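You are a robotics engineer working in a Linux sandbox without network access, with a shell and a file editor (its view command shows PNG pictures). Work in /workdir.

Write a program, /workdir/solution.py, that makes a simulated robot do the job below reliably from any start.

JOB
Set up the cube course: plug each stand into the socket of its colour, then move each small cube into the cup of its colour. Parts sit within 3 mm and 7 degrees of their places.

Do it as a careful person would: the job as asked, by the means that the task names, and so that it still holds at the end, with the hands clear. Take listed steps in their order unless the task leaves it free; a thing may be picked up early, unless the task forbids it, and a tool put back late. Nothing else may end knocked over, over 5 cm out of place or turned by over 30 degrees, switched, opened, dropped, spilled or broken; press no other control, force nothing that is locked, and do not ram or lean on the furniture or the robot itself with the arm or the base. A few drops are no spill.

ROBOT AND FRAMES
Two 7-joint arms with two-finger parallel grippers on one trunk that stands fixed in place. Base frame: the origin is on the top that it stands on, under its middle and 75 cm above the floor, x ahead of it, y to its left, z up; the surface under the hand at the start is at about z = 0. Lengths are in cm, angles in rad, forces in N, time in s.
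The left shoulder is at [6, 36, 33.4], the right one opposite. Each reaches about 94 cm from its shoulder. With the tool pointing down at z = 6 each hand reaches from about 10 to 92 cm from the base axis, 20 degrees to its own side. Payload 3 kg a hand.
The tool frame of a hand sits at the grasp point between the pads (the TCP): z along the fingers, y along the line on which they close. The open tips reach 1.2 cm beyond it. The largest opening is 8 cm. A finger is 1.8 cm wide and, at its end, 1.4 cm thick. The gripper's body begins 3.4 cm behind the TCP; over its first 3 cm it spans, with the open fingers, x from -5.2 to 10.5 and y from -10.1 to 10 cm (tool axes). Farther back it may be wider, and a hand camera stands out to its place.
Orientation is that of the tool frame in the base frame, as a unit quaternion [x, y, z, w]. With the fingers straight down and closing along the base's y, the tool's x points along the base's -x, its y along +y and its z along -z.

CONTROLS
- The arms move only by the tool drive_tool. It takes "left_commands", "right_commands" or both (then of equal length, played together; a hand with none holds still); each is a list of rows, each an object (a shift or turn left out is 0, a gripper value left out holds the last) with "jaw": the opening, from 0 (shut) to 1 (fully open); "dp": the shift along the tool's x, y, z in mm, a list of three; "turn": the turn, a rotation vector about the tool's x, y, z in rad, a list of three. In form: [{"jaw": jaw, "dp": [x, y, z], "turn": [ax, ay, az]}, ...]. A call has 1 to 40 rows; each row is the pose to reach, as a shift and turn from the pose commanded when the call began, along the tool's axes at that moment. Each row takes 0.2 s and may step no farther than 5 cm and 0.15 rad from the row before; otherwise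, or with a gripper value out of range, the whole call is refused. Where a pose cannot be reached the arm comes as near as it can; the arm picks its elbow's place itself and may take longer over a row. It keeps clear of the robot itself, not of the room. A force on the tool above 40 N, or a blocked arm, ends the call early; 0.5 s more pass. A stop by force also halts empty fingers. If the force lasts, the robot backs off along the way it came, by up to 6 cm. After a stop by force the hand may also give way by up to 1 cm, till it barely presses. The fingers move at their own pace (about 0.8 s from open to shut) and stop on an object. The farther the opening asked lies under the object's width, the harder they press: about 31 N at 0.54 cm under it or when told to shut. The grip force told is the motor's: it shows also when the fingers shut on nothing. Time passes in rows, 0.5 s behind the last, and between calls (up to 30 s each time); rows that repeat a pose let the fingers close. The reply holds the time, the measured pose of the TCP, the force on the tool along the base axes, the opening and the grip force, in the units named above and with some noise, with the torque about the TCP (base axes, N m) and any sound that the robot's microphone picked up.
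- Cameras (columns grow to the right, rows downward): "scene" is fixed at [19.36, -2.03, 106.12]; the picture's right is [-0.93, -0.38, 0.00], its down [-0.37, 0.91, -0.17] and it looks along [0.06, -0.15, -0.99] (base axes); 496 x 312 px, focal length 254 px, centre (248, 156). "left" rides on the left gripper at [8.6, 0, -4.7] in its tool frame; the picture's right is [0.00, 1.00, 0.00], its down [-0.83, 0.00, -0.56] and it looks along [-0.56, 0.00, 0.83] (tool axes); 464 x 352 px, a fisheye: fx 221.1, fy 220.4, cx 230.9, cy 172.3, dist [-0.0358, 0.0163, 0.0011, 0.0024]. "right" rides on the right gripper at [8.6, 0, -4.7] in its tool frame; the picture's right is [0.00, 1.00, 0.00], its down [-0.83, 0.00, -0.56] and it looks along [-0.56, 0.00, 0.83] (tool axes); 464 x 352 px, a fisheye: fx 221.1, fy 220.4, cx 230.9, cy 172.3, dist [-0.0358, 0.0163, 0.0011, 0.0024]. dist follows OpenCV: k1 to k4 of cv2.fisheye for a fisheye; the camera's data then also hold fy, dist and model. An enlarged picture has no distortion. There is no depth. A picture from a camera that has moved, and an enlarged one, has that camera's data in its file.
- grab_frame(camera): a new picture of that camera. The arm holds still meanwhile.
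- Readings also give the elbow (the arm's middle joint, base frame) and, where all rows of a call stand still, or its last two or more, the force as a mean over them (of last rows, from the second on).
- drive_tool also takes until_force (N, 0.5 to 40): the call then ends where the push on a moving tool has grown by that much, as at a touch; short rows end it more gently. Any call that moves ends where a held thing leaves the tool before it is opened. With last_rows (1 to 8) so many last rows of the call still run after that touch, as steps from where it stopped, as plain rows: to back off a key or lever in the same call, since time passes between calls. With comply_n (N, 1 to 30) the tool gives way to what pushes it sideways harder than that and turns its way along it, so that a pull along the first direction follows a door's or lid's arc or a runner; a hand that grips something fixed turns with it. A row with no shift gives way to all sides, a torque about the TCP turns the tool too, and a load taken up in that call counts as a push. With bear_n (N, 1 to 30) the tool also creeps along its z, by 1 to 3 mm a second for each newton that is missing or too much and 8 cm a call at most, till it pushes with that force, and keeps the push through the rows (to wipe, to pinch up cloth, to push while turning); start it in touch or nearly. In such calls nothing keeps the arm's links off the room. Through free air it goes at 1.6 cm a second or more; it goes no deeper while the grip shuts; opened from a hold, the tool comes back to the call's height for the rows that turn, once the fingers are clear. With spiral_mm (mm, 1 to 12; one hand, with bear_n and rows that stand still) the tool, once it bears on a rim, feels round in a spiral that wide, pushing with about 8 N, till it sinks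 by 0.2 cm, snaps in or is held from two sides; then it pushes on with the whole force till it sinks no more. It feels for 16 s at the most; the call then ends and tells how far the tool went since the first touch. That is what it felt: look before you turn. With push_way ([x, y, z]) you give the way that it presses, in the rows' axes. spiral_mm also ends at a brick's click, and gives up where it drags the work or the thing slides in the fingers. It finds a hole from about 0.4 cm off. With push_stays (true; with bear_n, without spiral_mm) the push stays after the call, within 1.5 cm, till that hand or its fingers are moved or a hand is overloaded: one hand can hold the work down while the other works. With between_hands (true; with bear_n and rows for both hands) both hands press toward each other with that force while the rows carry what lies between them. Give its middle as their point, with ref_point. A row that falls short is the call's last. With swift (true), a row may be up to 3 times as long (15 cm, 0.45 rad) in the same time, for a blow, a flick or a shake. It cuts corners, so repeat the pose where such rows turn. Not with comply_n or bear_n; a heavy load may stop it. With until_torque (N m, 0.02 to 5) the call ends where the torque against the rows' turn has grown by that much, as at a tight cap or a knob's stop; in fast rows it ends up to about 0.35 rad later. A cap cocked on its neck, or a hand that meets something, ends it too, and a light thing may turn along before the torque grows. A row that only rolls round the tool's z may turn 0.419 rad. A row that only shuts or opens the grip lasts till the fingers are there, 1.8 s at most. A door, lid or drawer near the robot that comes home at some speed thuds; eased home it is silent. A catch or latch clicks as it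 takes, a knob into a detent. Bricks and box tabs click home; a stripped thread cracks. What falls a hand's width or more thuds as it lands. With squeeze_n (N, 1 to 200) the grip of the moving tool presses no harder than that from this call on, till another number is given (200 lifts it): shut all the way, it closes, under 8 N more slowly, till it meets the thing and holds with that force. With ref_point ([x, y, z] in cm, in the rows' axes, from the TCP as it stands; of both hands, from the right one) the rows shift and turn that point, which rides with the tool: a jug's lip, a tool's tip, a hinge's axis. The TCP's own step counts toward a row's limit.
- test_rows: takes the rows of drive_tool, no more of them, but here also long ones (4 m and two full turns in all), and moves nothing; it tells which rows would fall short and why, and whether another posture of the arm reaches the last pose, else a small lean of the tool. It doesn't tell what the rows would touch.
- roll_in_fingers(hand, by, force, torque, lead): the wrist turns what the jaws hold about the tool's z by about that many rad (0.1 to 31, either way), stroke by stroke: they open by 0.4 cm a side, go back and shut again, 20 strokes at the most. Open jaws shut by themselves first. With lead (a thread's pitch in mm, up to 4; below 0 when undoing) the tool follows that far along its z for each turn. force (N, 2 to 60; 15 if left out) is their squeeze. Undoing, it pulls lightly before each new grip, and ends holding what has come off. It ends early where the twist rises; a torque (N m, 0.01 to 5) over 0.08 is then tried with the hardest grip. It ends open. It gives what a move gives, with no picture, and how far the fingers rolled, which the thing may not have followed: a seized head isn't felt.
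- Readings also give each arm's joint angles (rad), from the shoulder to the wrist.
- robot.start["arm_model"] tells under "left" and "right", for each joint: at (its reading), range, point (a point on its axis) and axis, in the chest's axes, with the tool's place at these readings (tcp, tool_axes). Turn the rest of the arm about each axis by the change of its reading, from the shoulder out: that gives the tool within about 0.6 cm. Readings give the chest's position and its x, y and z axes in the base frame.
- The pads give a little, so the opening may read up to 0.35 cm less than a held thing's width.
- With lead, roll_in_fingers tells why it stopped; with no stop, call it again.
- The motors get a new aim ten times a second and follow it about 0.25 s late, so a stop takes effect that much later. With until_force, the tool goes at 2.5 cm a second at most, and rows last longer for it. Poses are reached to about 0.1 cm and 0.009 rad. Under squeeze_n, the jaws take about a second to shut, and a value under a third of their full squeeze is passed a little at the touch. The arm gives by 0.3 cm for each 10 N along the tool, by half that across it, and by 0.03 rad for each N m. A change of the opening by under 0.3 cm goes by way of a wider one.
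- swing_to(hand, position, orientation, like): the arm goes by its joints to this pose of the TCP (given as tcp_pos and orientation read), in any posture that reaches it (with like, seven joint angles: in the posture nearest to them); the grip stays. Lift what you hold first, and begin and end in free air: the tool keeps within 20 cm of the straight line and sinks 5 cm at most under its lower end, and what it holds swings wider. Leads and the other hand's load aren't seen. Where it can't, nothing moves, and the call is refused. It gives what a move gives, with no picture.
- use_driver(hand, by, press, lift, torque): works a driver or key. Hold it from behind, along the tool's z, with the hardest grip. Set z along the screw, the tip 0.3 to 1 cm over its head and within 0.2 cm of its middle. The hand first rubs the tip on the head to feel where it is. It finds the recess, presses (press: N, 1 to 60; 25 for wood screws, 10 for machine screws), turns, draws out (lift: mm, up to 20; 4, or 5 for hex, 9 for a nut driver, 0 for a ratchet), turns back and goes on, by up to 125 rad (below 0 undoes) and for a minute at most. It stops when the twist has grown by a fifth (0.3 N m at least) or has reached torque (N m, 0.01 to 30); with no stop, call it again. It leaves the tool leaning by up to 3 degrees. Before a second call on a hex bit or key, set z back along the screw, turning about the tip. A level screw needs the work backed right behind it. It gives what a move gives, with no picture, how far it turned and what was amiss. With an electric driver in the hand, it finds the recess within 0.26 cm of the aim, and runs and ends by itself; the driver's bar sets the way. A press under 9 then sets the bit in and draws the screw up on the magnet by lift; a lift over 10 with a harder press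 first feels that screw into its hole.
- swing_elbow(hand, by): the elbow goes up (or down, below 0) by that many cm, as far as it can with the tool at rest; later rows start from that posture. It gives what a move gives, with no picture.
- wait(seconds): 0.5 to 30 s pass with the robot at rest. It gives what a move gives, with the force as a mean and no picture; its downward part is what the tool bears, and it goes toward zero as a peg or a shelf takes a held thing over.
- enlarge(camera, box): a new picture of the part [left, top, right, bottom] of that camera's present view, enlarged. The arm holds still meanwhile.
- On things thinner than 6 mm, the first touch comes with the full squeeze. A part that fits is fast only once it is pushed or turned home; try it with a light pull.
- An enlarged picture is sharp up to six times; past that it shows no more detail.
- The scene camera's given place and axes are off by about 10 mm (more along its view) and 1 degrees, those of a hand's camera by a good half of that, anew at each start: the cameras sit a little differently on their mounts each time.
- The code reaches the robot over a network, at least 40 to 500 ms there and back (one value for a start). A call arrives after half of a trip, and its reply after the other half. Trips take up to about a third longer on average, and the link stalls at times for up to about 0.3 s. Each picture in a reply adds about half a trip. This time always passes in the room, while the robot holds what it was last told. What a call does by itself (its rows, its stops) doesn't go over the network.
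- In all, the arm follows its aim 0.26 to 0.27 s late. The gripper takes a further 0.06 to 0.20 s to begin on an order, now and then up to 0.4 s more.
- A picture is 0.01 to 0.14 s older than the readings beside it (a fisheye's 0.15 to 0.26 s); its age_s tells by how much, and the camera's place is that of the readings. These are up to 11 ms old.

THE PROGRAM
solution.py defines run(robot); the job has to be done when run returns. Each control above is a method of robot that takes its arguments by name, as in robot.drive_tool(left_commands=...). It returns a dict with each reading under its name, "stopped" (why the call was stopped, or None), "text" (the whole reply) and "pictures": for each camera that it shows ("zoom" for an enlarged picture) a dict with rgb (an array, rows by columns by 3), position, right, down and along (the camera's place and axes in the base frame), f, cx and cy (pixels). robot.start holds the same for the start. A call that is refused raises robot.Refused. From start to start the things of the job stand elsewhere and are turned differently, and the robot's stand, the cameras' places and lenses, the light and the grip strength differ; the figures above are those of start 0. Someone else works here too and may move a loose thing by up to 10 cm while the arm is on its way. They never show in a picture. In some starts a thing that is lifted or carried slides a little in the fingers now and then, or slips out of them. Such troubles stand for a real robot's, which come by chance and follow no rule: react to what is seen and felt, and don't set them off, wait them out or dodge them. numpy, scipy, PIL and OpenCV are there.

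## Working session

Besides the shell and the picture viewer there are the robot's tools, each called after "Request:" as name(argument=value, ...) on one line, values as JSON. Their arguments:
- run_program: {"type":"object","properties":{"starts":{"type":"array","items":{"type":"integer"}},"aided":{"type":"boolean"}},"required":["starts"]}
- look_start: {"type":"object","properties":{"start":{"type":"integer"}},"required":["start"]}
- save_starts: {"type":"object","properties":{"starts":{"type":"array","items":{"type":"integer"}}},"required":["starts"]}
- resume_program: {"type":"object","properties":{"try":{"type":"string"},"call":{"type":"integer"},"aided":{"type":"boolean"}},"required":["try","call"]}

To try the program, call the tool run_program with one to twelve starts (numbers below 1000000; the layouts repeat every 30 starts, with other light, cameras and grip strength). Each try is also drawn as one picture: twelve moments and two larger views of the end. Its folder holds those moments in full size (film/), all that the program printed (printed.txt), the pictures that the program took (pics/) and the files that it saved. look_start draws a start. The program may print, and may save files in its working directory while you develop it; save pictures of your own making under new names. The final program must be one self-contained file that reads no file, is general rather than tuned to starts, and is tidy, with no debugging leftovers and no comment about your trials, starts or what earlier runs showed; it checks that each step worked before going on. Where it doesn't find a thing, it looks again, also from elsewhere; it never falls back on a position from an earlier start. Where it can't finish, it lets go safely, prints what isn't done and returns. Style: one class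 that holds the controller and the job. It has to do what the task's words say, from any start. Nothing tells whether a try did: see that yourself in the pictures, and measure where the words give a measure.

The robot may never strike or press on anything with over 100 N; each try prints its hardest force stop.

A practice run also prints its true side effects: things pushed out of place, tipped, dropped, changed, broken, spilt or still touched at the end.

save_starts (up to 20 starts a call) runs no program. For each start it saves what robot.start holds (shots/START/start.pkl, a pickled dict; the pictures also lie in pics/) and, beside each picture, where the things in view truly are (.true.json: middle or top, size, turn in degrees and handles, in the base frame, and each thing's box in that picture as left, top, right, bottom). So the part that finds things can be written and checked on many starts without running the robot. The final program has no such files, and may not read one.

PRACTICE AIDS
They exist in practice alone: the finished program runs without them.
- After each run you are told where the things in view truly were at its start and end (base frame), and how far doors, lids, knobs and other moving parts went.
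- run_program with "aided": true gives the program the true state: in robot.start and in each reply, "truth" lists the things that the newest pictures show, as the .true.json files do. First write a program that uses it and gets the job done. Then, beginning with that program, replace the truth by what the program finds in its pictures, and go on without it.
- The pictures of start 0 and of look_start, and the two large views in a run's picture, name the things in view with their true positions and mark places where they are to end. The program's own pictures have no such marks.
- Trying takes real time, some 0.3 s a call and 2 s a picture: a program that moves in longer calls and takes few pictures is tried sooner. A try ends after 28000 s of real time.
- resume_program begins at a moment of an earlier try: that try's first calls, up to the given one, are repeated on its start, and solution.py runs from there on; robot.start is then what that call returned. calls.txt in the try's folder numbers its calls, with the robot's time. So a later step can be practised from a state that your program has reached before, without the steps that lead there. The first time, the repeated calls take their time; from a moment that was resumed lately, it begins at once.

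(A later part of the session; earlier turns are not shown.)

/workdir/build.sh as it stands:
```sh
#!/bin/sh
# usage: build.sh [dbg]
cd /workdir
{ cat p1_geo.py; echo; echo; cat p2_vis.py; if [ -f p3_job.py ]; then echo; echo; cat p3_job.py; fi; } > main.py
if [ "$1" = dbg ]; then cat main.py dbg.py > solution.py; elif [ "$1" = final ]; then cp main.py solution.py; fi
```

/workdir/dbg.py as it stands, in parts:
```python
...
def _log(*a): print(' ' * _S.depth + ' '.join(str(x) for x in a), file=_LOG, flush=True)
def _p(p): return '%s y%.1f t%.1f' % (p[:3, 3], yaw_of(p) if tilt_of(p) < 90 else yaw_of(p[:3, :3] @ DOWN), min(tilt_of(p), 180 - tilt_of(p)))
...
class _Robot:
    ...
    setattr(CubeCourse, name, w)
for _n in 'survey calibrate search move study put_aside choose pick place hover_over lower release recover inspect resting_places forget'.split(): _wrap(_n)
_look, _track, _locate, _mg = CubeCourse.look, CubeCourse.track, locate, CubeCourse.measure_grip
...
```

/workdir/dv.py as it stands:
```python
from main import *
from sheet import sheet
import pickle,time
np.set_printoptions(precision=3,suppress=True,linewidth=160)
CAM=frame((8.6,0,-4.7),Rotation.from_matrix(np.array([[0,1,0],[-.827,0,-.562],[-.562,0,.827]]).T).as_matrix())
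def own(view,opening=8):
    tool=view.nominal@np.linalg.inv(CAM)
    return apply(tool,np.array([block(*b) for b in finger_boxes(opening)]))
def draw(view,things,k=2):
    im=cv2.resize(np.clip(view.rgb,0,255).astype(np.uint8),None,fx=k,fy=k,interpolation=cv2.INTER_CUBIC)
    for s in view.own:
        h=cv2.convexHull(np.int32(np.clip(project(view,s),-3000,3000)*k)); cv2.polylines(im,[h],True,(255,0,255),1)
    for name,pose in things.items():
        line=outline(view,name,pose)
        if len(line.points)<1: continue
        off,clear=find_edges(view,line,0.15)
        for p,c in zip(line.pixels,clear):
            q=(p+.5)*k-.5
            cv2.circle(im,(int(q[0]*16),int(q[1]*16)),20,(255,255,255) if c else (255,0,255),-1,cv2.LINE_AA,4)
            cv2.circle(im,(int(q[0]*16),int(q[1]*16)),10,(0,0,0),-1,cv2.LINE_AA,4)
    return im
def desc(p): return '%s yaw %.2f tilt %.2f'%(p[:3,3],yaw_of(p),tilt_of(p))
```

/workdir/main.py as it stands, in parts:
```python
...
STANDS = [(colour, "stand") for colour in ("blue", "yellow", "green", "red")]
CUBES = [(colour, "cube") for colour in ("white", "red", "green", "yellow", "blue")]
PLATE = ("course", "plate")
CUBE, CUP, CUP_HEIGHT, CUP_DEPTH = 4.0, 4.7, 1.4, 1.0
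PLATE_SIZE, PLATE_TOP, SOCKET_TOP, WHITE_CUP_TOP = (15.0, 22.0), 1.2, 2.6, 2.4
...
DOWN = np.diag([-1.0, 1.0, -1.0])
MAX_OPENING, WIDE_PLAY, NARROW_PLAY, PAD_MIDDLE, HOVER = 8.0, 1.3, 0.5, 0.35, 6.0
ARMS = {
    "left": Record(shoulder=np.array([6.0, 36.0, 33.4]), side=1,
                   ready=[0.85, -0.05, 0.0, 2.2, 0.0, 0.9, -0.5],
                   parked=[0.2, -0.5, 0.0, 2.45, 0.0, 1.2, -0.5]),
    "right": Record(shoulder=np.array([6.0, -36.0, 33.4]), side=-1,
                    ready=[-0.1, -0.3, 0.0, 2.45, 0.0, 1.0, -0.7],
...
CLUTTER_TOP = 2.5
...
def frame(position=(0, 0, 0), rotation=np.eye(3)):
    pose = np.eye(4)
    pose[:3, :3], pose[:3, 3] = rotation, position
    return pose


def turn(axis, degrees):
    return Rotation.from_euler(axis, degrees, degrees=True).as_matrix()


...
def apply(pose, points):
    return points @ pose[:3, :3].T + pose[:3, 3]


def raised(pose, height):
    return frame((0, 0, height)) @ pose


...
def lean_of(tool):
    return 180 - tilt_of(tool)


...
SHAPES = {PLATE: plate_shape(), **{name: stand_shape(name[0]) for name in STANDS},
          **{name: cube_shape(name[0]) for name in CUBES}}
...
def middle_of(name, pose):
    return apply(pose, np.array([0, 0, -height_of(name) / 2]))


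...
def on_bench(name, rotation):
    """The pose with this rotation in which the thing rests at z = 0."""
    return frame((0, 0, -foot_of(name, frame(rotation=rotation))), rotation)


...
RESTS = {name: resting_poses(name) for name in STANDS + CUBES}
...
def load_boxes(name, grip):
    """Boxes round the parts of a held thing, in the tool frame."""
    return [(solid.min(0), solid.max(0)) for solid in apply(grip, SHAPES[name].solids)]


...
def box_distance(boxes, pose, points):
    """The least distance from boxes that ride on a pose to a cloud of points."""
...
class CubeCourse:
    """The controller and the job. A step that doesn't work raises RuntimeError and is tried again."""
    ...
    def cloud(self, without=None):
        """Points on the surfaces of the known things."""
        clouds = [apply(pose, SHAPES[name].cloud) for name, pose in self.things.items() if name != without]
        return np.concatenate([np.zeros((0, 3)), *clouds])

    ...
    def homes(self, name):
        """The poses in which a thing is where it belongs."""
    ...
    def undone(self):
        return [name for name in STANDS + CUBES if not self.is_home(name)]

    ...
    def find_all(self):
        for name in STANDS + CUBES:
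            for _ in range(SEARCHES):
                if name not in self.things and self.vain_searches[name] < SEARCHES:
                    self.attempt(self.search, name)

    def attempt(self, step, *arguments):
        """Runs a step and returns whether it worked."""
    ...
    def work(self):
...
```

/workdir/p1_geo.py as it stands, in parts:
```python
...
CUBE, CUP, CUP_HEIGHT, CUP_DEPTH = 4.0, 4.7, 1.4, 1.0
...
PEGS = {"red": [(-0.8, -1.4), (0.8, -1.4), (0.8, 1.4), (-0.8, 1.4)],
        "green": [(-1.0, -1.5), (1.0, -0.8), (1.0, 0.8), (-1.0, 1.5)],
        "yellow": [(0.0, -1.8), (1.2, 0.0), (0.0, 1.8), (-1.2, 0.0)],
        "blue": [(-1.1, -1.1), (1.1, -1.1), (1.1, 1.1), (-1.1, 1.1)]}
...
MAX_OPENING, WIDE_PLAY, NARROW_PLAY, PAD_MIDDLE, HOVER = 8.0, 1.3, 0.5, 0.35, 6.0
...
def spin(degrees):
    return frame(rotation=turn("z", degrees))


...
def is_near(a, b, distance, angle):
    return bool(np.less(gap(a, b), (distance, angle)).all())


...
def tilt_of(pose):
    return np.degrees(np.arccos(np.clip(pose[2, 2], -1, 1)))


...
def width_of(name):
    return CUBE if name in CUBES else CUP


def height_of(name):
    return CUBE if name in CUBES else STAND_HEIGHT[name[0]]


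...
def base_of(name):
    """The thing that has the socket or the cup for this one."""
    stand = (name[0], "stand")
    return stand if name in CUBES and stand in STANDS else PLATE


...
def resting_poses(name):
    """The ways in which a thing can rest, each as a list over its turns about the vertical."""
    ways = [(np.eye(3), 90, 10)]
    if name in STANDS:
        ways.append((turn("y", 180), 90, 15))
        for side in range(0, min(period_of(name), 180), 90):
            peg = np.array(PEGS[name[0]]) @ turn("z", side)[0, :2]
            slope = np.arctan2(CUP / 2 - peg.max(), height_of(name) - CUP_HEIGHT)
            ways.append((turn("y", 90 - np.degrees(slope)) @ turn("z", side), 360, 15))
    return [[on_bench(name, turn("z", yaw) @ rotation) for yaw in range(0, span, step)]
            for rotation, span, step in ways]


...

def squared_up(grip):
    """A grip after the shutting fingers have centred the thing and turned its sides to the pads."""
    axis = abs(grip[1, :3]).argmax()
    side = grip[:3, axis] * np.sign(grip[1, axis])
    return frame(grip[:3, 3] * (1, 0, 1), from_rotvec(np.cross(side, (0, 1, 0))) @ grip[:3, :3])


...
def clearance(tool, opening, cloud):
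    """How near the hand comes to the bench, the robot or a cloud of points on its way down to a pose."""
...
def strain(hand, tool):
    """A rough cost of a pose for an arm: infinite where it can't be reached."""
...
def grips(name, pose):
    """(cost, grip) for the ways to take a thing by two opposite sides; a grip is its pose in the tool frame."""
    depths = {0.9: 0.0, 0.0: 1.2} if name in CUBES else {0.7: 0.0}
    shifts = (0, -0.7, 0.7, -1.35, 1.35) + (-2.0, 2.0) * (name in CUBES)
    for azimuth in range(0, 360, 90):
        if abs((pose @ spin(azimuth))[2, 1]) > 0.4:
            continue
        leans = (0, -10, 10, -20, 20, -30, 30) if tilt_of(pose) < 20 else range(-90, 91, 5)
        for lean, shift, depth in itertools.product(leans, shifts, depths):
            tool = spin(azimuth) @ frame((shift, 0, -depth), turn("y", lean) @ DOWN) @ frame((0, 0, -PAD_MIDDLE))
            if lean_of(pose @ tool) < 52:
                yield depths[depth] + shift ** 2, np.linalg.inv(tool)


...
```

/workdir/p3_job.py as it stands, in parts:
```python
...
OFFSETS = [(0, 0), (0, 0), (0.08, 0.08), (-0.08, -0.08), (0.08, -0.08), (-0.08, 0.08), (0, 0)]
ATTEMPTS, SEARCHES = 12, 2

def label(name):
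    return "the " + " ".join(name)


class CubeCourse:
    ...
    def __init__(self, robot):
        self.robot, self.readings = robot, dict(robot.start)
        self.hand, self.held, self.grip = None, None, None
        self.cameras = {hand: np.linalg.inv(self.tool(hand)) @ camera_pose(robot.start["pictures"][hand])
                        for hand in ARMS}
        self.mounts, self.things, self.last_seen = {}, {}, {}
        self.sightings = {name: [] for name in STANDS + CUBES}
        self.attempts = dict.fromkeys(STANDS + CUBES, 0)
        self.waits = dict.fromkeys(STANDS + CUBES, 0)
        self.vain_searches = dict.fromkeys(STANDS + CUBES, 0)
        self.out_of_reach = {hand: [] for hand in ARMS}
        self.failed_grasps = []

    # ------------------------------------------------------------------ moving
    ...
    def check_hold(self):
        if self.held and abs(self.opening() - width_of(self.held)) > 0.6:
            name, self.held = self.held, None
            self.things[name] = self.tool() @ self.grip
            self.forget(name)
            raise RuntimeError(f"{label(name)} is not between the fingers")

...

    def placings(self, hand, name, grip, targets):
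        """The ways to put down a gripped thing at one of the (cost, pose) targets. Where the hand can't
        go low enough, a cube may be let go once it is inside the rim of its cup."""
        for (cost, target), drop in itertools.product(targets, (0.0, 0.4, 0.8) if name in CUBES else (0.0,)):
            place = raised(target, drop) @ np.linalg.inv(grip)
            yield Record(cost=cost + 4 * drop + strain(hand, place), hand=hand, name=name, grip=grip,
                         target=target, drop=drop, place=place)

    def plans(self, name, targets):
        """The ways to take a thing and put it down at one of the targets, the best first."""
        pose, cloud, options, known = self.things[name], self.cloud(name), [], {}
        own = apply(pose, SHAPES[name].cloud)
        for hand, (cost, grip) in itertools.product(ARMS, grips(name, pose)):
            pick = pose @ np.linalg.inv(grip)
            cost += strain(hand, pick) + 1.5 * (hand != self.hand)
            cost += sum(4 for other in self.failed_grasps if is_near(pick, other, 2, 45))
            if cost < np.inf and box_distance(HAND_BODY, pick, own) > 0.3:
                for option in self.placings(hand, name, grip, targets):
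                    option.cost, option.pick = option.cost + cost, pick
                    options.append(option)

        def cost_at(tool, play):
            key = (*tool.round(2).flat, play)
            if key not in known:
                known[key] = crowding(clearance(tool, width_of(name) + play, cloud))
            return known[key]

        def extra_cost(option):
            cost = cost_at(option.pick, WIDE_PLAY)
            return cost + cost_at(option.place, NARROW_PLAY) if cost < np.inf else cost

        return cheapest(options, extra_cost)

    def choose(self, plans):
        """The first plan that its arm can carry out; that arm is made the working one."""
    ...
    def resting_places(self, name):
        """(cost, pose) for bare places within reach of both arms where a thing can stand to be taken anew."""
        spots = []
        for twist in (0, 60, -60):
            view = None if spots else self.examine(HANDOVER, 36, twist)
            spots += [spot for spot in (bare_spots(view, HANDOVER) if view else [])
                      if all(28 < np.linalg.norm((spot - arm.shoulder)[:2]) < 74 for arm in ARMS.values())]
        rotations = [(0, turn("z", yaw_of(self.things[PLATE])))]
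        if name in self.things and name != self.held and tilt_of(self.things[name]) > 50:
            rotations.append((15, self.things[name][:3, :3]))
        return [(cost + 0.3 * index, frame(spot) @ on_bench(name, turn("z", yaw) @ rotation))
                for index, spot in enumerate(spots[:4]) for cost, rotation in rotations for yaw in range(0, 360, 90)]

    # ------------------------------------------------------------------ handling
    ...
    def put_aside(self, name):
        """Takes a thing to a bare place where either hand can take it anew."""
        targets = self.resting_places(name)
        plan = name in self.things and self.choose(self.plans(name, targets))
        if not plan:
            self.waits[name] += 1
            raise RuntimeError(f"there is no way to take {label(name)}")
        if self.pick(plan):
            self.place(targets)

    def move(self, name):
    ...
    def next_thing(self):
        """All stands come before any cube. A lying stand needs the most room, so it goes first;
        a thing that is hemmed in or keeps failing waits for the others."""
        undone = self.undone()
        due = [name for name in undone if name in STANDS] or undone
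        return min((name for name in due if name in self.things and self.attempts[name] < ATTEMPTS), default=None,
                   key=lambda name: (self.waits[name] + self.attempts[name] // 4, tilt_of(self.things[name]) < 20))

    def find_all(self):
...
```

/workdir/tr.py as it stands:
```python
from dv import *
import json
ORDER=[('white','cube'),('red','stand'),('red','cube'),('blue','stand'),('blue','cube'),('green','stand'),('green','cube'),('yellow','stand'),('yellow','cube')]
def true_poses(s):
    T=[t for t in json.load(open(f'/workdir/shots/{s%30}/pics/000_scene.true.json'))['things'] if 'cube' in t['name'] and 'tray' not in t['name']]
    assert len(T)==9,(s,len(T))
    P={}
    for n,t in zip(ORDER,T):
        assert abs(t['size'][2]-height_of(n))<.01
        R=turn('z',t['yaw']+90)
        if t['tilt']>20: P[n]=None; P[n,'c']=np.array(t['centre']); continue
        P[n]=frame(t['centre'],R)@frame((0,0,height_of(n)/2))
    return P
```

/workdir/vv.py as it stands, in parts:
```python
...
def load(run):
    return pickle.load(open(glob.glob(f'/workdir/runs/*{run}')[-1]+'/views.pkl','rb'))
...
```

```bash
cd /workdir && python - <<'PY'
import glob,re,json
T={}
for d in sorted(glob.glob('runs/01[5-7]_start*')):
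    s=int(d.split('start')[1])%30
    for l in open(d+'/log.txt'):
        if l.startswith('END cp'):
            v=[float(x) for x in re.findall(r'-?\d+\.\d*',l)]; T[s]=(round(v[0]*2)/2,round(v[1]*2)/2)
print(len(T),T); json.dump(T,open('plates.json','w'))
PY
cat > s1.py <<'EOF'
# symbolic offline test of the planner: one thing lies in a random pose
from tr import *
import sys,io,contextlib
PL={int(k):v for k,v in json.load(open('plates.json')).items()}
class Rb:
    class Refused(Exception): pass
class J(CubeCourse):
    def __init__(s,things):
        r=Rb(); r.start=pickle.load(open('shots/0/start.pkl','rb')); CubeCourse.__init__(s,r)
        s.things=things; s.hand='left'; s.trace=[]; s.victim=None; s.T=frame((45,0,30),DOWN)
    def tool(s,hand=None): return s.T if hasattr(s,'T') else CubeCourse.tool(s,hand)
    def survey(s): pass
    def use(s,h): s.hand=h
    def reaches(s,w): return True
    def route(s,*a): return []
    def study(s,n): pass
    def inspect(s): pass
    def withdraw(s,a): pass
    def recover(s): pass
    def examine(s,*a): return s
    def pick(s,plan):
        n=plan.name
        if n==s.victim:
            s.victim=None; s.things[n]=s.drop(n); s.trace.append('DROP'); raise RuntimeError('slip')
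        s.held,s.grip=n,plan.grip; s.plan=plan; return True
    def place(s,targets,base=None):
        n,s.held=s.held,None; s.things[n]=s.plan.target; s.trace.append(n[0][0]+n[1][0]+('' if base else '~'))
    def drop(s,n):
        rng=s.rng; p0=s.things[n][:3,3]; h=s.homes(n)[0][:3,3]
        while True:
            a=rng.uniform(0,s.far); c=p0+(h-p0)*a+np.r_[rng.normal(0,3.5,2),0]; c[2]=0
            way=0 if n in CUBES else s.way if s.way is not None else rng.integers(2,len(RESTS[n]))
            R=turn('z',rng.uniform(0,360))@RESTS[n][way][0][:3,:3]; P=on_bench(n,R); P=frame(c-middle_of(n,P)*(1,1,0))@P
            pts=apply(P,SHAPES[n].cloud); loc=pts[:,:2]-s.things[PLATE][:2,3]
            on=(abs(loc)<np.array(PLATE_SIZE)/2).all(1)
            if 0<on.mean()<0.7: continue
            if on.any(): P=raised(P,1.3)
            if any(np.linalg.norm(pts[:,:2]-a.shoulder[:2],axis=1).min()<10 for a in ARMS.values()): continue
            if box_distance(load_boxes(n,np.eye(4)),P,(lambda c:c[c[:,2]>1.25])(s.cloud(n)))>0.03:
                s.info='%s at %s way %d plate %d'%(n,middle_of(n,P).round(1),way,on.any()); return P
import main
def spots(view,middle):
    out=[]; c=view.cloud()
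    for p in [(62,-11),(35,5),(60,-25),(48,12),(56,-2),(48,-12),(55,-35)]:
        p=np.array([*p,0.]); 
        if np.linalg.norm(c[:,:2]-p[:2],axis=1).min()>4: out.append(p)
    return out
main.bare_spots=spots
def one(seed,kind,way=None,far=0.5):
    rng=np.random.default_rng(seed); L=int(rng.integers(30)); P=true_poses(L); things={PLATE:frame((*PL[L],0))}
    for n in STANDS+CUBES:
        things[n]=P[n]
        if P[n] is None: R=RESTS[n][2][rng.integers(24)]; things[n]=frame((P[n,'c']-middle_of(n,R))*(1,1,0))@R
    j=J(things); j.rng=rng; j.way=way; j.far=far; names=STANDS if kind=='s' else CUBES; j.victim=names[rng.integers(len(names))]
    with contextlib.redirect_stdout(io.StringIO()): j.work()
    return L,j
if __name__=='__main__':
    kind,way,far,a,b=sys.argv[1],eval(sys.argv[2]),float(sys.argv[3]),int(sys.argv[4]),int(sys.argv[5]); bad=0
    for seed in range(a,b):
        t=time.time(); L,j=one(seed,kind,way,far); ok=not j.undone(); bad+=not ok
        if not ok or len(j.trace)>13: print(seed,'L',L,'ok' if ok else 'FAIL',j.info,' '.join(j.trace),'%.0fs'%(time.time()-t),flush=True)
    print('failed',bad,'of',b-a)
EOF
export OMP_NUM_THREADS=1; ./build.sh; (timeout 550 python s1.py s None 0.5 0 30 > /tmp/a.txt 2>&1 &  timeout 550 python s1.py c None 0.9 0 40 > /tmp/b.txt 2>&1; wait); cat /tmp/a.txt /tmp/b.txt
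```

```text
30 {1: (24.0, -27.5), 2: (29.0, -22.5), 5: (29.0, -17.5), 6: (24.0, -22.5), 8: (24.0, -22.5), 9: (24.0, -22.5), 10: (29.0, -22.5), 13: (24.0, -17.5), 18: (24.0, -22.5), 20: (24.0, -17.5), 3: (29.0, -22.5), 4: (24.0, -17.5), 7: (24.0, -17.5), 11: (24.0, -17.5), 12: (29.0, -22.5), 14: (24.0, -17.5), 15: (29.0, -17.5), 16: (24.0, -17.5), 17: (24.0, -17.5), 19: (24.0, -17.5), 21: (24.0, -17.5), 22: (24.0, -17.5), 23: (24.0, -22.5), 24: (24.0, -17.5), 25: (24.0, -17.5), 26: (24.0, -17.5), 27: (29.0, -17.5), 28: (24.0, -17.5), 29: (29.0, -22.5), 0: (24.0, -17.5)}
6 L 13 FAIL ('green', 'stand') at [ 36.  -17.4   1.8] way 2 plate 0 rs bs ys DROP 24s
22 L 23 FAIL ('yellow', 'stand') at [ 39.5 -33.6   1.9] way 2 plate 0 bs DROP gs rs 17s
failed 2 of 30
13 L 26 FAIL ('blue', 'cube') at [ 29.3 -14.6   3.3] way 0 plate 1 bs ys gs rs wc~ wc rc gc yc DROP 108s
failed 1 of 40
```

```bash
cd /workdir && grep -H -E "MOVED|LOST|<pick False" runs/01[3-7]_*/log.txt | cut -c6-170 | sed 's/\/log.txt: */ /' | head -40
```

```text
013_start1 track rc LOST [ 40.08 -54.89   3.44] y30.8 t0.3 moved [-0.13 -0.76  0.02] 0.3 score 0.82/1.00 
013_start1 track yc LOST [ 47.81 -56.49   3.97] y12.6 t0.1 moved [ 0.09  0.78 -0.01] 0.9 score 0.00/0.69 
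013_start8 track yc LOST [ 43.53 -37.21   3.51] y7.7 t0.1 moved [-0.09 -0.77  0.02] 4.0 score 0.80/0.87 
013_start8 track bs LOST [ 24.38 -21.91   9.49] y-1.1 t0.7 moved [ 0.28  0.75 -0.04] 1.2 score 0.88/0.62 
013_start8 track ys LOST [ 28.67 -29.33   8.29] y0.6 t0.8 moved [ 0.37  0.85 -0.04] 0.8 score 0.78/0.84 [ 1.44 -1.44]
013_start8 track yc LOST [ 43.49 -36.18   3.62] y3.4 t0.4 moved [ 0.08  0.82 -0.  ] 1.7 score 0.89/1.00 
013_start8 track rc LOST [ 50.76 -43.33   3.89] y26.2 t0.2 moved [-0.23  0.85 -0.01] 0.9 score 0.96/1.00 
013_start8 track rc LOST [ 51.12 -42.79   3.93] y24.9 t0.5 moved [ 0.29  0.64 -0.02] 0.4 score 0.80/0.57 
013_start8 track yc LOST [ 43.65 -35.66   3.57] y5.3 t0.4 moved [ 0.19  0.95 -0.02] 0.6 score 0.93/0.53 
013_start8 track yc LOST [ 43.66 -36.09   3.21] y5.5 t0.2 moved [0.27 0.69 0.02] 1.1 score 0.85/0.60 
013_start8 track rc LOST [ 51.13 -43.99   3.21] y24.9 t0.1 moved [0.47 0.76 0.02] 0.2 score 0.66/1.00 
015_start31 track gs MOVED [ 40.2  -32.24   6.55] y-87.4 t0.2 moved [-0.37 -0.17  0.01] 1.4 score 0.98/1.00 [0. 0. 0. 0.]
015_start31 track rs MOVED [ 41.59 -22.44   5.32] y153.2 t0.1 moved [-0.41 -0.2   0.06] 0.9 score 0.96/0.76 [0. 0.]
015_start32 track gc MOVED [52.81 -9.08  3.51] y72.8 t0.2 moved [-0.61 -0.2   0.01] 0.8 score 0.91/0.53 
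015_start32 <pick False
015_start38 track rc LOST [ 19.47 -14.73   9.05] y90.4 t0.0 moved [-0.1   0.24  0.  ] 0.0 score 0.02/0.51 
015_start38 track bc LOST [33.9  -2.71  4.34] y7.1 t0.7 moved [-0.04 -0.08 -0.  ] 1.7 score 0.26/0.76 
015_start38 track yc LOST [ 43.83 -36.34   3.95] y7.5 t0.1 moved [0.03 0.02 0.  ] 0.7 score 0.27/1.00 
015_start40 <pick False
015_start40 track bs MOVED [ 29.46 -22.59   9.59] y0.4 t0.0 moved [ 0.49 -0.09 -0.03] 0.2 score 0.89/0.66 
015_start40 <pick False
015_start40 <pick False
017_start53 track rc MOVED [ 49.33 -16.73   4.05] y9.0 t0.2 moved [ 0.96  0.53 -0.  ] 2.0 score 0.95/1.00 
017_start53 track rc MOVED [ 50.35 -16.71   4.04] y6.2 t0.2 moved [ 1.02  0.02 -0.01] 2.8 score 0.75/0.76 
017_start57 track bs LOST [ 41.56 -15.82   3.14] y5.3 t85.4 moved [ 0.17 -0.14 -0.02] 1.0 score 0.05/0.75 
```

```bash
cd /workdir && cat > s2.py <<'EOF'
from tr import *
import glob,re,sys
K={n[0][0]+n[1][0]:n for n in STANDS+CUBES}
for d in sorted(glob.glob('runs/%s_start*'%sys.argv[1])):
    s=int(d.split('start')[1]); P=true_poses(s); seen=set()
    for l in open(d+'/log.txt'):
        t=l.strip()
        if t.startswith('locate') and 'None' not in t and float(t.split('ev ')[1].split()[0])>0.27:
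            n=K[t.split()[1]]
            if n in seen: continue
            seen.add(n); p=np.array([float(x) for x in t.split('ev ')[1].split('[')[1].split(']')[0].split()])
            q=P[n][:3,3] if P[n] is not None else P[n,'c']
            if np.linalg.norm((p-q)[:2])>(0.8 if P[n] is not None else 3): print(d,n,p,q)
EOF
OMP_NUM_THREADS=1 python s2.py "01[5-7]"; grep -n -m1 -B12 -A12 "blue stand is not between\|did not get down" runs/015_start31/log.txt | cut -c1-190
```

```text
39- locate bc [4, 5, 9, 10] ev 0.68 [25.14  2.86  4.04] y55.8 t0.3 0.4s
40->move bs
41- >choose <generator object cheapest at 
42- <choose plan(left c0.3 drop0.00 grip[ 0.    0.   -0.35] pick [ 33.29 -12.39   8.25] y-82.7 t0.4 place [ 23.98 -27.52   9.28] y-179.2 t0.0)
43- >pick plan(left c0.3 drop0.00 grip[ 0.    0.   -0.35] pick [ 33.29 -12.39   8.25] y-82.7 t0.4 place [ 23.98 -27.52   9.28] y-179.2 t0.0)
44-  #40 drive t72  [ 33.24 -12.51  14.26] y-82.8 t0.3 F [-0.8, -0.1, 0.3] w 5.98 j3 0.23  
45-  #41 LOOK view11 f331
46-  track bs  [ 33.08 -12.26   8.44] y7.7 t0.3 moved [-0.2   0.13 -0.16] 0.6 score 0.97/1.00 
47-  #42 drive t74  [ 33.09 -12.27  11.09] y-82.1 t0.3 F [0.6, -0.5, -0.4] w 5.98 j3 0.22  
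48-  #43 drive t76 {'until_force': 5} [ 33.04 -12.26   8.1 ] y-82.1 t0.4 F [-0.1, -0.1, 0.4] w 5.98 j3 0.21  
49-  #44 drive t77  [ 33.05 -12.25   8.09] y-82.6 t0.4 F [0.0, 0.1, 0.3] w 0.01 j3 0.21  
50-  >forget bs
51:  !! RuntimeError('the blue stand is not between the fingers')
52- !! RuntimeError('the blue stand is not between the fingers')
53->recover
54- #45 drive t79  [ 33.05 -12.25   8.08] y-82.6 t0.4 F [1.2, -0.3, -0.5] w 6.06 j3 0.21  
55- #46 drive t80  [ 33.06 -12.3   14.98] y-82.6 t0.4 F [-0.6, -0.4, 0.1] w 6.06 j3 0.26  
56->search bs
57- #48 drive t83  [ 33.16 -11.76  22.76] y-105.7 t10.0 F [-0.2, 0.4, 0.4] w 8.01 j3 0.30  
58- #49 LOOK view12 f256
59- locate bs [12] ev 0.38 [ 35.81 -13.98   2.75] y-1.7 t78.0 0.5s
60->move bs
61- >choose <generator object cheapest at 
62- <choose plan(left c10.1 drop0.00 grip[-0.99  0.    0.44] pick [ 35.15 -13.97   3.59] y-2.6 t28.1 place [ 23.96 -26.55   9.15] y-89.2 t50.0)
63- >pick plan(left c10.1 drop0.00 grip[-0.99  0.    0.44] pick [ 35.15 -13.97   3.59] y-2.6 t28.1 place [ 23.96 -26.55   9.15] y-89.2 t50.0)
```

```bash
cd /workdir && python - <<'PY'
import re
def sub(path, old, new):
    s=open(path).read(); assert s.count(old)==1,(path,old,s.count(old)); open(path,'w').write(s.replace(old,new))
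sub('p1_geo.py','''    """(cost, grip) for the ways to take a thing by two opposite sides; a grip is its pose in the tool frame."""
    depths = {0.9: 0.0, 0.0: 1.2} if name in CUBES else {0.7: 0.0}
    shifts = (0, -0.7, 0.7, -1.35, 1.35) + (-2.0, 2.0) * (name in CUBES)
    for azimuth in range(0, 360, 90):
        if abs((pose @ spin(azimuth))[2, 1]) > 0.4:
            continue
        leans = (0, -10, 10, -20, 20, -30, 30) if tilt_of(pose) < 20 else range(-90, 91, 5)
''','''    """(cost, grip) for the ways to take a thing by two opposite sides; a grip is its pose in the tool frame.
    A stand is taken by its cup, or by its peg if it is upside down."""
    depths = {0.9: 0.0, 0.0: 1.2} if name in CUBES else {0.7: 0.0}
    shifts = (0, -0.7, 0.7, -1.35, 1.35) + (-2.0, 2.0) * (name in CUBES)
    leans = (0, -10, 10, -20, 20, -30, 30) if tilt_of(pose) < 20 else range(-90, 91, 5)
    if tilt_of(pose) > 135:
        depths, shifts, leans = {height_of(name) - 1: 0.0}, (0,), range(130, 231, 5)
    for azimuth in range(0, 360, 90):
        if abs((pose @ spin(azimuth))[2, 1]) > 0.4:
            continue
''')
sub('p1_geo.py','''def squared_up(grip):''','''def gripped_width(name, grip):
    """The width of that part of a held thing which lies between the pads."""
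    solids = apply(grip, SHAPES[name].solids)
    return np.ptp(solids[np.linalg.norm(solids.mean(1), axis=1).argmin(), :, 1])


def squared_up(grip):''')
sub('p3_job.py','abs(self.opening() - width_of(self.held)) > 0.6','abs(self.opening() - gripped_width(self.held, self.grip)) > 0.6')
sub('p3_job.py','''        self.waits = dict.fromkeys(STANDS + CUBES, 0)
''','')
sub('p3_job.py','''        self.failed_grasps = []
''','''        self.failed_grasps, self.waiting = [], set()
''')
sub('p3_job.py','''        if name in self.things and name != self.held and tilt_of(self.things[name]) > 50:
            rotations.append((15, self.things[name][:3, :3]))
        return [(cost + 0.3 * index, frame(spot) @ on_bench(name, turn("z", yaw) @ rotation))
                for index, spot in enumerate(spots[:4]) for cost, rotation in rotations for yaw in range(0, 360, 90)]
''','''        if name in STANDS:
            rotations += [(cost, turn("y", tilt) @ turn("z", side))
                          for cost, tilt in LYING_TILTS for side in range(0, 360, 90)]
        rests = [(cost, on_bench(name, turn("z", yaw) @ rotation))
                 for cost, rotation in rotations for yaw in range(0, 360, 90)]
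        return [(cost + 0.3 * index, frame(spot - middle_of(name, rest) * (1, 1, 0)) @ rest)
                for index, spot in enumerate(spots[:4]) for cost, rest in rests]
''')
sub('p3_job.py','''ATTEMPTS, SEARCHES = 12, 2''','''# Costs and tilts for laying down a stand that can't be stood up in one go; from both it settles on its side.
LYING_TILTS = [(15, 80), (30, 120)]
ATTEMPTS, SEARCHES = 14, 2''')
sub('p3_job.py','''            cost += strain(hand, pick) + 1.5 * (hand != self.hand)
            cost += sum(4 for other in self.failed_grasps if is_near(pick, other, 2, 45))
''','''            cost += self.pick_cost(hand, pick)
''')
sub('p3_job.py','''    def placings(self, hand, name, grip, targets):''','''    def pick_cost(self, hand, pick):
        failures = sum(is_near(pick, other, 2, 45) for other in self.failed_grasps)
        return strain(hand, pick) + 1.5 * (hand != self.hand) + 4 * failures

    def hemming(self, name):
        """As few things as possible that have to go before a hand can get at this one, cubes first."""
        pose, opening, choices = self.things[name], width_of(name) + WIDE_PLAY, []
        clouds = {other: apply(self.things[other], SHAPES[other].cloud)
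                  for other in CUBES + STANDS + [PLATE] if other in self.things and other != name}
        for cost, grip in grips(name, pose):
            pick = pose @ np.linalg.inv(grip)
            others = [other for other, cloud in clouds.items() if clearance(pick, opening, cloud) < 0.3]
            if others and PLATE not in others:
                choices.append((cost + min(self.pick_cost(hand, pick) for hand in ARMS) + 4 * len(others), others))
        return min(choices, default=(0, []))[1]

    def placings(self, hand, name, grip, targets):''')
sub('p3_job.py','''        """Takes a thing to a bare place where either hand can take it anew."""
        targets = self.resting_places(name)
        plan = name in self.things and self.choose(self.plans(name, targets))
        if not plan:
            self.waits[name] += 1
            raise RuntimeError(f"there is no way to take {label(name)}")
        if self.pick(plan):
            self.place(targets)
''','''        """Takes a thing to a bare place where either hand can take it anew; returns whether there is a way."""
        targets = self.resting_places(name)
        if name not in self.things:
            raise RuntimeError(f"{label(name)} is not where it was")
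        plan = self.choose(self.plans(name, targets))
        if plan and self.pick(plan):
            self.place(targets)
        return bool(plan)

    def dig_out(self, name):
        """Puts aside what hems a thing in, and then the thing itself."""
        for other in self.hemming(name) + [name]:
            if not self.put_aside(other):
                raise RuntimeError(f"there is no way to take {label(other)}")
''')
sub('p3_job.py','''        if not plan:
            self.put_aside(obstacle or name)
        elif self.pick(plan):
            self.place(targets, base_of(name))
''','''        if plan:
            if self.pick(plan):
                self.place(targets, base_of(name))
        elif not self.put_aside(obstacle or name):
            if name in CUBES or name in self.waiting:
                self.dig_out(obstacle or name)
            self.waiting.add(name)
''')
sub('p3_job.py','''        """All stands come before any cube. A lying stand needs the most room, so it goes first;
        a thing that is hemmed in or keeps failing waits for the others."""
        undone = self.undone()
        due = [name for name in undone if name in STANDS] or undone
        return min((name for name in due if name in self.things and self.attempts[name] < ATTEMPTS), default=None,
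                   key=lambda name: (self.waits[name] + self.attempts[name] // 4, tilt_of(self.things[name]) < 20))
''','''        """All stands come before any cube, and the cubes go from the lowest cup to the highest. A lying stand
        needs the most room, so it goes first; one that is hemmed in or keeps failing waits for the others."""
        undone = self.undone()
        due = [name for name in undone if name in self.things and self.attempts[name] < ATTEMPTS]
        if not set(undone) & set(STANDS):
            return due[0] if due else None
        return min((name for name in due if name in STANDS), default=None, key=lambda name: (
            (name in self.waiting) + self.attempts[name] // 4, tilt_of(self.things[name]) < 20))
''')
PY
sed -i "s/'survey calibrate search move study put_aside choose/'survey calibrate search move study put_aside dig_out choose/" dbg.py
export OMP_NUM_THREADS=1; ./build.sh; (timeout 570 python s1.py s None 0.5 0 30 > /tmp/a.txt 2>&1 &  timeout 570 python s1.py s 1 0.5 0 20 > /tmp/b.txt 2>&1; wait); cat /tmp/a.txt /tmp/b.txt
```

```text
4 L 21 FAIL ('red', 'stand') at [39.3 -7.2  1.7] way 2 plate 0 bs ys gs DROP rs~ rs~ rs~ rs~ rs~ rs~ rs~ rs~ rs~ rs~ rs~ rs~ rs~ 45s
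6 L 13 ok ('green', 'stand') at [ 36.  -17.4   1.8] way 2 plate 0 rs bs ys DROP bs~ gs~ bs gs wc~ wc rc gc yc bc 35s
failed 1 of 30
1 L 14 ok ('green', 'stand') at [ 37.8 -20.8   3. ] way 1 plate 0 bs ys DROP gs~ gs~ gs~ rs gs wc~ wc rc gc yc bc 18s
3 L 24 FAIL ('blue', 'stand') at [ 39.9 -18.    4.2] way 1 plate 0 DROP bs~ ys gs rs 17s
4 L 21 FAIL ('red', 'stand') at [39.3 -7.2  2.4] way 1 plate 0 bs ys gs DROP rs~ 18s
5 L 20 FAIL ('blue', 'stand') at [ 36.2 -12.6   4.2] way 1 plate 0 rs DROP bs~ ys gs 18s
6 L 13 ok ('green', 'stand') at [ 36.  -17.4   3. ] way 1 plate 0 rs bs ys DROP gs~ gs~ gs~ gs wc~ wc rc gc yc bc 17s
7 L 28 ok ('green', 'stand') at [ 34.5 -12.4   3. ] way 1 plate 0 bs ys DROP gs~ gs~ gs~ rs gs wc~ wc rc gc yc bc 17s
8 L 21 ok ('yellow', 'stand') at [ 39.1 -27.9   3.6] way 1 plate 0 bs DROP ys~ ys~ ys~ gs rs ys wc~ wc rc gc yc bc 23s
10 L 23 FAIL ('red', 'stand') at [ 35.7 -14.    2.4] way 1 plate 0 bs ys gs DROP rs~ 18s
11 L 4 FAIL ('blue', 'stand') at [ 39.2 -18.4   4.2] way 1 plate 0 DROP bs~ ys gs rs 16s
13 L 26 FAIL ('red', 'stand') at [34.8 -7.4  2.4] way 1 plate 0 bs ys gs DROP rs~ rs~ rs~ rs~ rs~ rs~ rs~ rs~ rs~ rs~ rs~ rs~ rs~ 32s
14 L 4 FAIL ('red', 'stand') at [ 29.6 -20.1   3.7] way 1 plate 1 bs ys gs DROP bs~ rs~ bs rs~ rs~ rs~ rs~ rs~ rs~ rs~ rs~ rs~ rs~ rs~ 34s
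16 L 16 FAIL ('green', 'stand') at [ 39.7 -16.6   3. ] way 1 plate 0 bs ys DROP gs~ rs 14s
17 L 22 FAIL ('red', 'stand') at [28.2 -2.1  2.4] way 1 plate 0 bs ys gs DROP rs~ rs~ rs~ rs~ rs~ rs~ rs~ rs~ rs~ rs~ rs~ rs~ rs~ 33s
18 L 26 FAIL ('yellow', 'stand') at [ 37.4 -31.4   3.6] way 1 plate 0 bs DROP ys~ gs rs 17s
failed 10 of 20
```

```bash
cd /workdir && python - <<'PY'
s=open('s1.py').read()
s=s.replace("s.things[n]=s.plan.target; s.trace.append(n[0][0]+n[1][0]+('' if base else '~'))","s.things[n]=natural(n,s.plan.target); s.trace.append(n[0][0]+n[1][0]+('' if base else '~%s%.0f'%(s.hand[0],tilt_of(s.plan.target))))")
s=s.replace("class Rb:","""def natural(n,P):
    if tilt_of(P)<50: return P
    side=max(range(0,360,90),key=lambda a:-(P@spin(-a))[2,0]); Q=P@spin(-side)
    peg=np.array(PEGS[n[0]])@turn('z',side)[0,:2]; slope=np.degrees(np.arctan2(CUP/2-peg.max(),height_of(n)-CUP_HEIGHT))
    R=on_bench(n,turn('z',np.degrees(np.arctan2(P[1,2],P[0,2])))@turn('y',90-slope)@turn('z',side))
    return frame((middle_of(n,P)-middle_of(n,R))*(1,1,0))@R
class Rb:""")
s=s.replace("len(j.trace)>13","len(j.trace)>12")
open('s1.py','w').write(s)
PY
export OMP_NUM_THREADS=1; (timeout 570 python s1.py s None 0.5 0 30 > /tmp/a.txt 2>&1 &  timeout 570 python s1.py s 1 0.5 0 20 > /tmp/b.txt 2>&1; wait); cat /tmp/a.txt /tmp/b.txt
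```

```text
4 L 21 ok ('red', 'stand') at [39.3 -7.2  1.7] way 2 plate 0 bs ys gs DROP rs~l80 rs~l0 rs wc~r0 wc rc gc yc bc 25s
6 L 13 ok ('green', 'stand') at [ 36.  -17.4   1.8] way 2 plate 0 rs bs ys DROP bs~l0 gs~l0 bs gs wc~r0 wc rc gc yc bc 41s
7 L 28 ok ('green', 'stand') at [ 43.6 -24.4   1.8] way 2 plate 0 bs ys DROP gs~l80 gs~r0 gs rs wc~r0 wc rc gc yc bc 21s
19 L 17 ok ('yellow', 'stand') at [ 34.1 -28.7   1.9] way 2 plate 0 bs DROP ys~l80 ys~r0 ys gs rs wc~r0 wc rc gc yc bc 14s
20 L 26 ok ('yellow', 'stand') at [ 41.3 -26.8   1.9] way 2 plate 0 bs DROP ys~r80 ys~r0 ys gs rs wc~r0 wc rc gc yc bc 18s
failed 0 of 30
1 L 14 ok ('green', 'stand') at [ 37.8 -20.8   3. ] way 1 plate 0 bs ys DROP gs~l120 gs~l0 gs rs wc~r0 wc rc gc yc bc 21s
6 L 13 ok ('green', 'stand') at [ 36.  -17.4   3. ] way 1 plate 0 rs bs ys DROP gs~l120 gs~l0 gs wc~r0 wc rc gc yc bc 28s
7 L 28 ok ('green', 'stand') at [ 34.5 -12.4   3. ] way 1 plate 0 bs ys DROP gs~l120 gs~l0 gs rs wc~r0 wc rc gc yc bc 18s
8 L 21 ok ('yellow', 'stand') at [ 39.1 -27.9   3.6] way 1 plate 0 bs DROP ys~l120 ys~l0 ys gs rs wc~r0 wc rc gc yc bc 21s
10 L 23 ok ('red', 'stand') at [ 35.7 -14.    2.4] way 1 plate 0 bs ys gs DROP rs~l120 rs~r0 rs wc~r0 wc rc gc yc bc 27s
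13 L 26 ok ('red', 'stand') at [34.8 -7.4  2.4] way 1 plate 0 bs ys gs DROP rs~l120 rs~l0 rs wc~r0 wc rc gc yc bc 17s
14 L 4 ok ('red', 'stand') at [ 29.6 -20.1   3.7] way 1 plate 1 bs ys gs DROP bs~l0 rs~l120 bs rs~l0 rs wc~r0 wc rc gc yc bc 22s
17 L 22 ok ('red', 'stand') at [28.2 -2.1  2.4] way 1 plate 0 bs ys gs DROP rs~l120 rs~l0 rs wc~r0 wc rc gc yc bc 19s
18 L 26 ok ('yellow', 'stand') at [ 37.4 -31.4   3.6] way 1 plate 0 bs DROP ys~l120 ys~r0 ys gs rs wc~r0 wc rc gc yc bc 17s
19 L 17 ok ('yellow', 'stand') at [ 35.5 -28.7   3.6] way 1 plate 0 bs DROP ys~l120 ys~l0 ys gs rs wc~r0 wc rc gc yc bc 19s
failed 0 of 20
```

```bash
cd /workdir && export OMP_NUM_THREADS=1; (python s1.py s None 1.0 100 200 > /tmp/a.txt 2>&1 &  python s1.py c None 1.0 0 150 > /tmp/b.txt 2>&1; wait); cat /tmp/a.txt /tmp/b.txt
```

```text
Still running in the background as job /tmp/bash_jobs.1000/5b29fd585c5f (pid 5227).
```

```bash
cd /workdir; cat /tmp/a.txt /tmp/b.txt; ls /tmp/bash_jobs.1000/5b29fd585c5f; pgrep -af s1.py
```

```text
104 L 21 ok ('red', 'stand') at [23.1 -9.8  3.3] way 3 plate 1 bs ys gs DROP gs~l0 rs~l80 gs rs wc~r0 wc rc gc yc bc 30s
107 L 3 ok ('green', 'stand') at [ 44.2 -23.    1.8] way 2 plate 0 bs ys DROP rs ys~l0 gs~r0 ys gs wc~r0 wc rc gc yc bc 32s
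115 L 18 ok ('green', 'stand') at [ 37.6 -35.4   1.8] way 2 plate 0 bs ys DROP gs~l80 gs~r0 gs rs wc~r0 wc rc gc yc bc 26s
116 L 7 ok ('blue', 'stand') at [ 34.1 -17.2   1.8] way 2 plate 0 DROP ys gs rs ys~l0 bs~l0 ys bs wc~r0 wc rc gc yc bc 30s
119 L 12 ok ('red', 'stand') at [ 42.2 -17.4   1.7] way 2 plate 0 bs ys gs DROP rs~l80 rs~r0 rs wc~r0 wc rc gc yc bc 20s
120 L 9 ok ('red', 'stand') at [ 36.6 -13.4   1.7] way 2 plate 0 bs ys gs DROP rs~l80 rs~r0 rs wc~r0 wc rc gc yc bc 26s
121 L 8 ok ('green', 'stand') at [ 34.8 -26.7   1.8] way 2 plate 0 bs ys DROP rs ys~l0 gs~r0 ys gs wc rc gc yc bc 35s
128 L 21 ok ('green', 'stand') at [ 31.  -14.4   3.1] way 2 plate 1 bs ys DROP gs~l80 gs~l0 gs rs wc~r0 wc rc gc yc bc 21s
135 L 14 ok ('green', 'stand') at [ 34.6 -23.8   1.8] way 2 plate 0 bs ys DROP rs bs~l0 gs~l0 bs gs wc~r0 wc rc gc yc bc 29s
138 L 19 ok ('green', 'stand') at [ 35.7 -13.2   1.8] way 2 plate 0 bs ys DROP gs~l80 gs~r0 gs rs wc~r0 wc rc gc yc bc 25s
160 L 1 ok ('green', 'stand') at [ 35.5 -25.1   2. ] way 3 plate 0 bs ys DROP rs ys~l0 gs~l80 ys gs wc~r0 wc rc gc yc bc 42s
175 L 22 ok ('green', 'stand') at [ 37.9 -17.5   2. ] way 3 plate 0 bs ys DROP gs~l80 gs~l0 gs rs wc~r0 wc rc gc yc bc 27s
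177 L 20 ok ('yellow', 'stand') at [ 30.7 -32.4   2.1] way 3 plate 0 rs~l80 rs bs DROP ys~l80 ys~r0 ys gs wc rc gc yc bc 24s
179 L 29 ok ('red', 'stand') at [34.4 -6.9  1.7] way 2 plate 0 bs ys gs DROP gs~l0 rs~l0 gs rs wc rc gc yc bc 47s
1 L 14 ok ('green', 'cube') at [ 30.2 -16.2   3.3] way 0 plate 1 bs ys gs rs wc~r0 wc rc DROP bs~l0 gc~l0 bs gc yc bc 40s
13 L 26 ok ('blue', 'cube') at [ 30.  -16.4   3.3] way 0 plate 1 bs ys gs rs wc~r0 wc rc gc yc DROP yc~l0 bc~l0 yc bc 58s
55 L 28 ok ('blue', 'cube') at [ 29.4 -16.7   3.3] way 0 plate 1 bs ys gs rs wc~r0 wc rc gc yc DROP bs~l0 bc~l0 bs bc 58s
62 L 13 ok ('green', 'cube') at [ 29.2 -19.    3.3] way 0 plate 1 rs bs ys gs wc~r0 wc rc DROP bs~l0 gc~l0 bs gc yc bc 52s
76 L 16 ok ('blue', 'cube') at [ 27.5 -15.4   3.3] way 0 plate 1 bs ys gs rs wc rc gc yc DROP bs~l0 bc~l0 bs bc 51s
78 L 21 ok ('green', 'cube') at [ 28.6 -14.7   3.3] way 0 plate 1 bs ys gs rs wc~r0 wc rc DROP gs~r0 gc~r0 gs gc yc bc 51s
82 L 21 ok ('blue', 'cube') at [ 28.8 -16.1   3.3] way 0 plate 1 bs ys gs rs wc~r0 wc rc gc yc DROP rc~l0 bs~l0 bc~l0 bs rc bc 60s
pid
stderr
stdout
waiter
```

```bash
cd /workdir && cat > setup_test.py <<'EOF'


# ======== DEV: arrange an awkward scene by placing things, then run the job ========
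_run = run
def _carry(job, name, targets):
    for _ in range(3):
        plan = job.choose(job.plans(name, targets))
        if job.pick(plan): job.place(targets); return
def _rests(job, name, tilt):
    spots = [middle_of(name, p) * (1, 1, 0) for c, p in job.resting_places(name)[::36]]
    rests = [on_bench(name, turn('z', yaw) @ turn('y', tilt) @ turn('z', side)) for yaw in range(0, 360, 45) for side in range(0, 360, 90)]
    return [(0.3 * i, frame(s - middle_of(name, r) * (1, 1, 0)) @ r) for i, s in enumerate(spots) for r in rests]
def _peg_grips(name, pose):
    for az in range(0, 360, 90):
        if abs((pose @ spin(az))[2, 1]) > 0.4: continue
        for lean, shift in itertools.product(range(-120, 121, 5), (0, -0.4, 0.4, -0.7, 0.7)):
            tool = spin(az) @ frame((shift, 0, -min(height_of(name) - 1.4, 5)), turn('y', lean) @ DOWN) @ frame((0, 0, -PAD_MIDDLE))
            if lean_of(pose @ tool) < 40: yield 3 * shift ** 2, np.linalg.inv(tool)
def run(robot):
    global grips, CLUTTER_TOP
    rb = _Robot(robot); job = _S.job = CubeCourse(rb)
    k = int(robot.start['pictures']['scene']['rgb'].sum()) % 7
    job.survey(); job.find_all()
    try:
        if k < 4:
            name = STANDS[k]; print('SETUP invert', name); keep = grips, CLUTTER_TOP; CLUTTER_TOP = 0.8
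            try:
                if tilt_of(job.things[name]) < 20: _carry(job, name, _rests(job, name, 65))
                job.find_all(); grips = _peg_grips
                _carry(job, name, _rests(job, name, 160))
            finally: grips, CLUTTER_TOP = keep
            job.find_all(); print('SETUP result', _p(job.things[name]), 'tilt %.0f' % tilt_of(job.things[name]))
        else:
            name = CUBES[(2, 3, 4)[k - 4]]; print('SETUP on plate', name)
            y = (0.8, -0.8, 1.5)[k - 4]
            targets = [(0, job.things[PLATE] @ frame((5.0, y, PLATE_TOP + CUBE), turn('z', 8 + a))) for a in range(0, 360, 90)]
            _carry(job, name, targets)
    except Exception as e: print('SETUP failed', repr(e)); job.attempt(job.recover)
    job.withdraw(ARMS[job.hand].ready)
    _log('======== JOB')
    init = CubeCourse.__init__
    def again(self, r): init(self, r); self.readings = job.readings; self.robot = rb
    CubeCourse.__init__ = again
    _run(robot)
EOF
./build.sh && cat main.py dbg.py setup_test.py > solution.py && python -c "import solution" ; rm -f log.txt; cat /tmp/a.txt /tmp/b.txt | grep -E "FAIL|failed"
```

```text
(no output)
```

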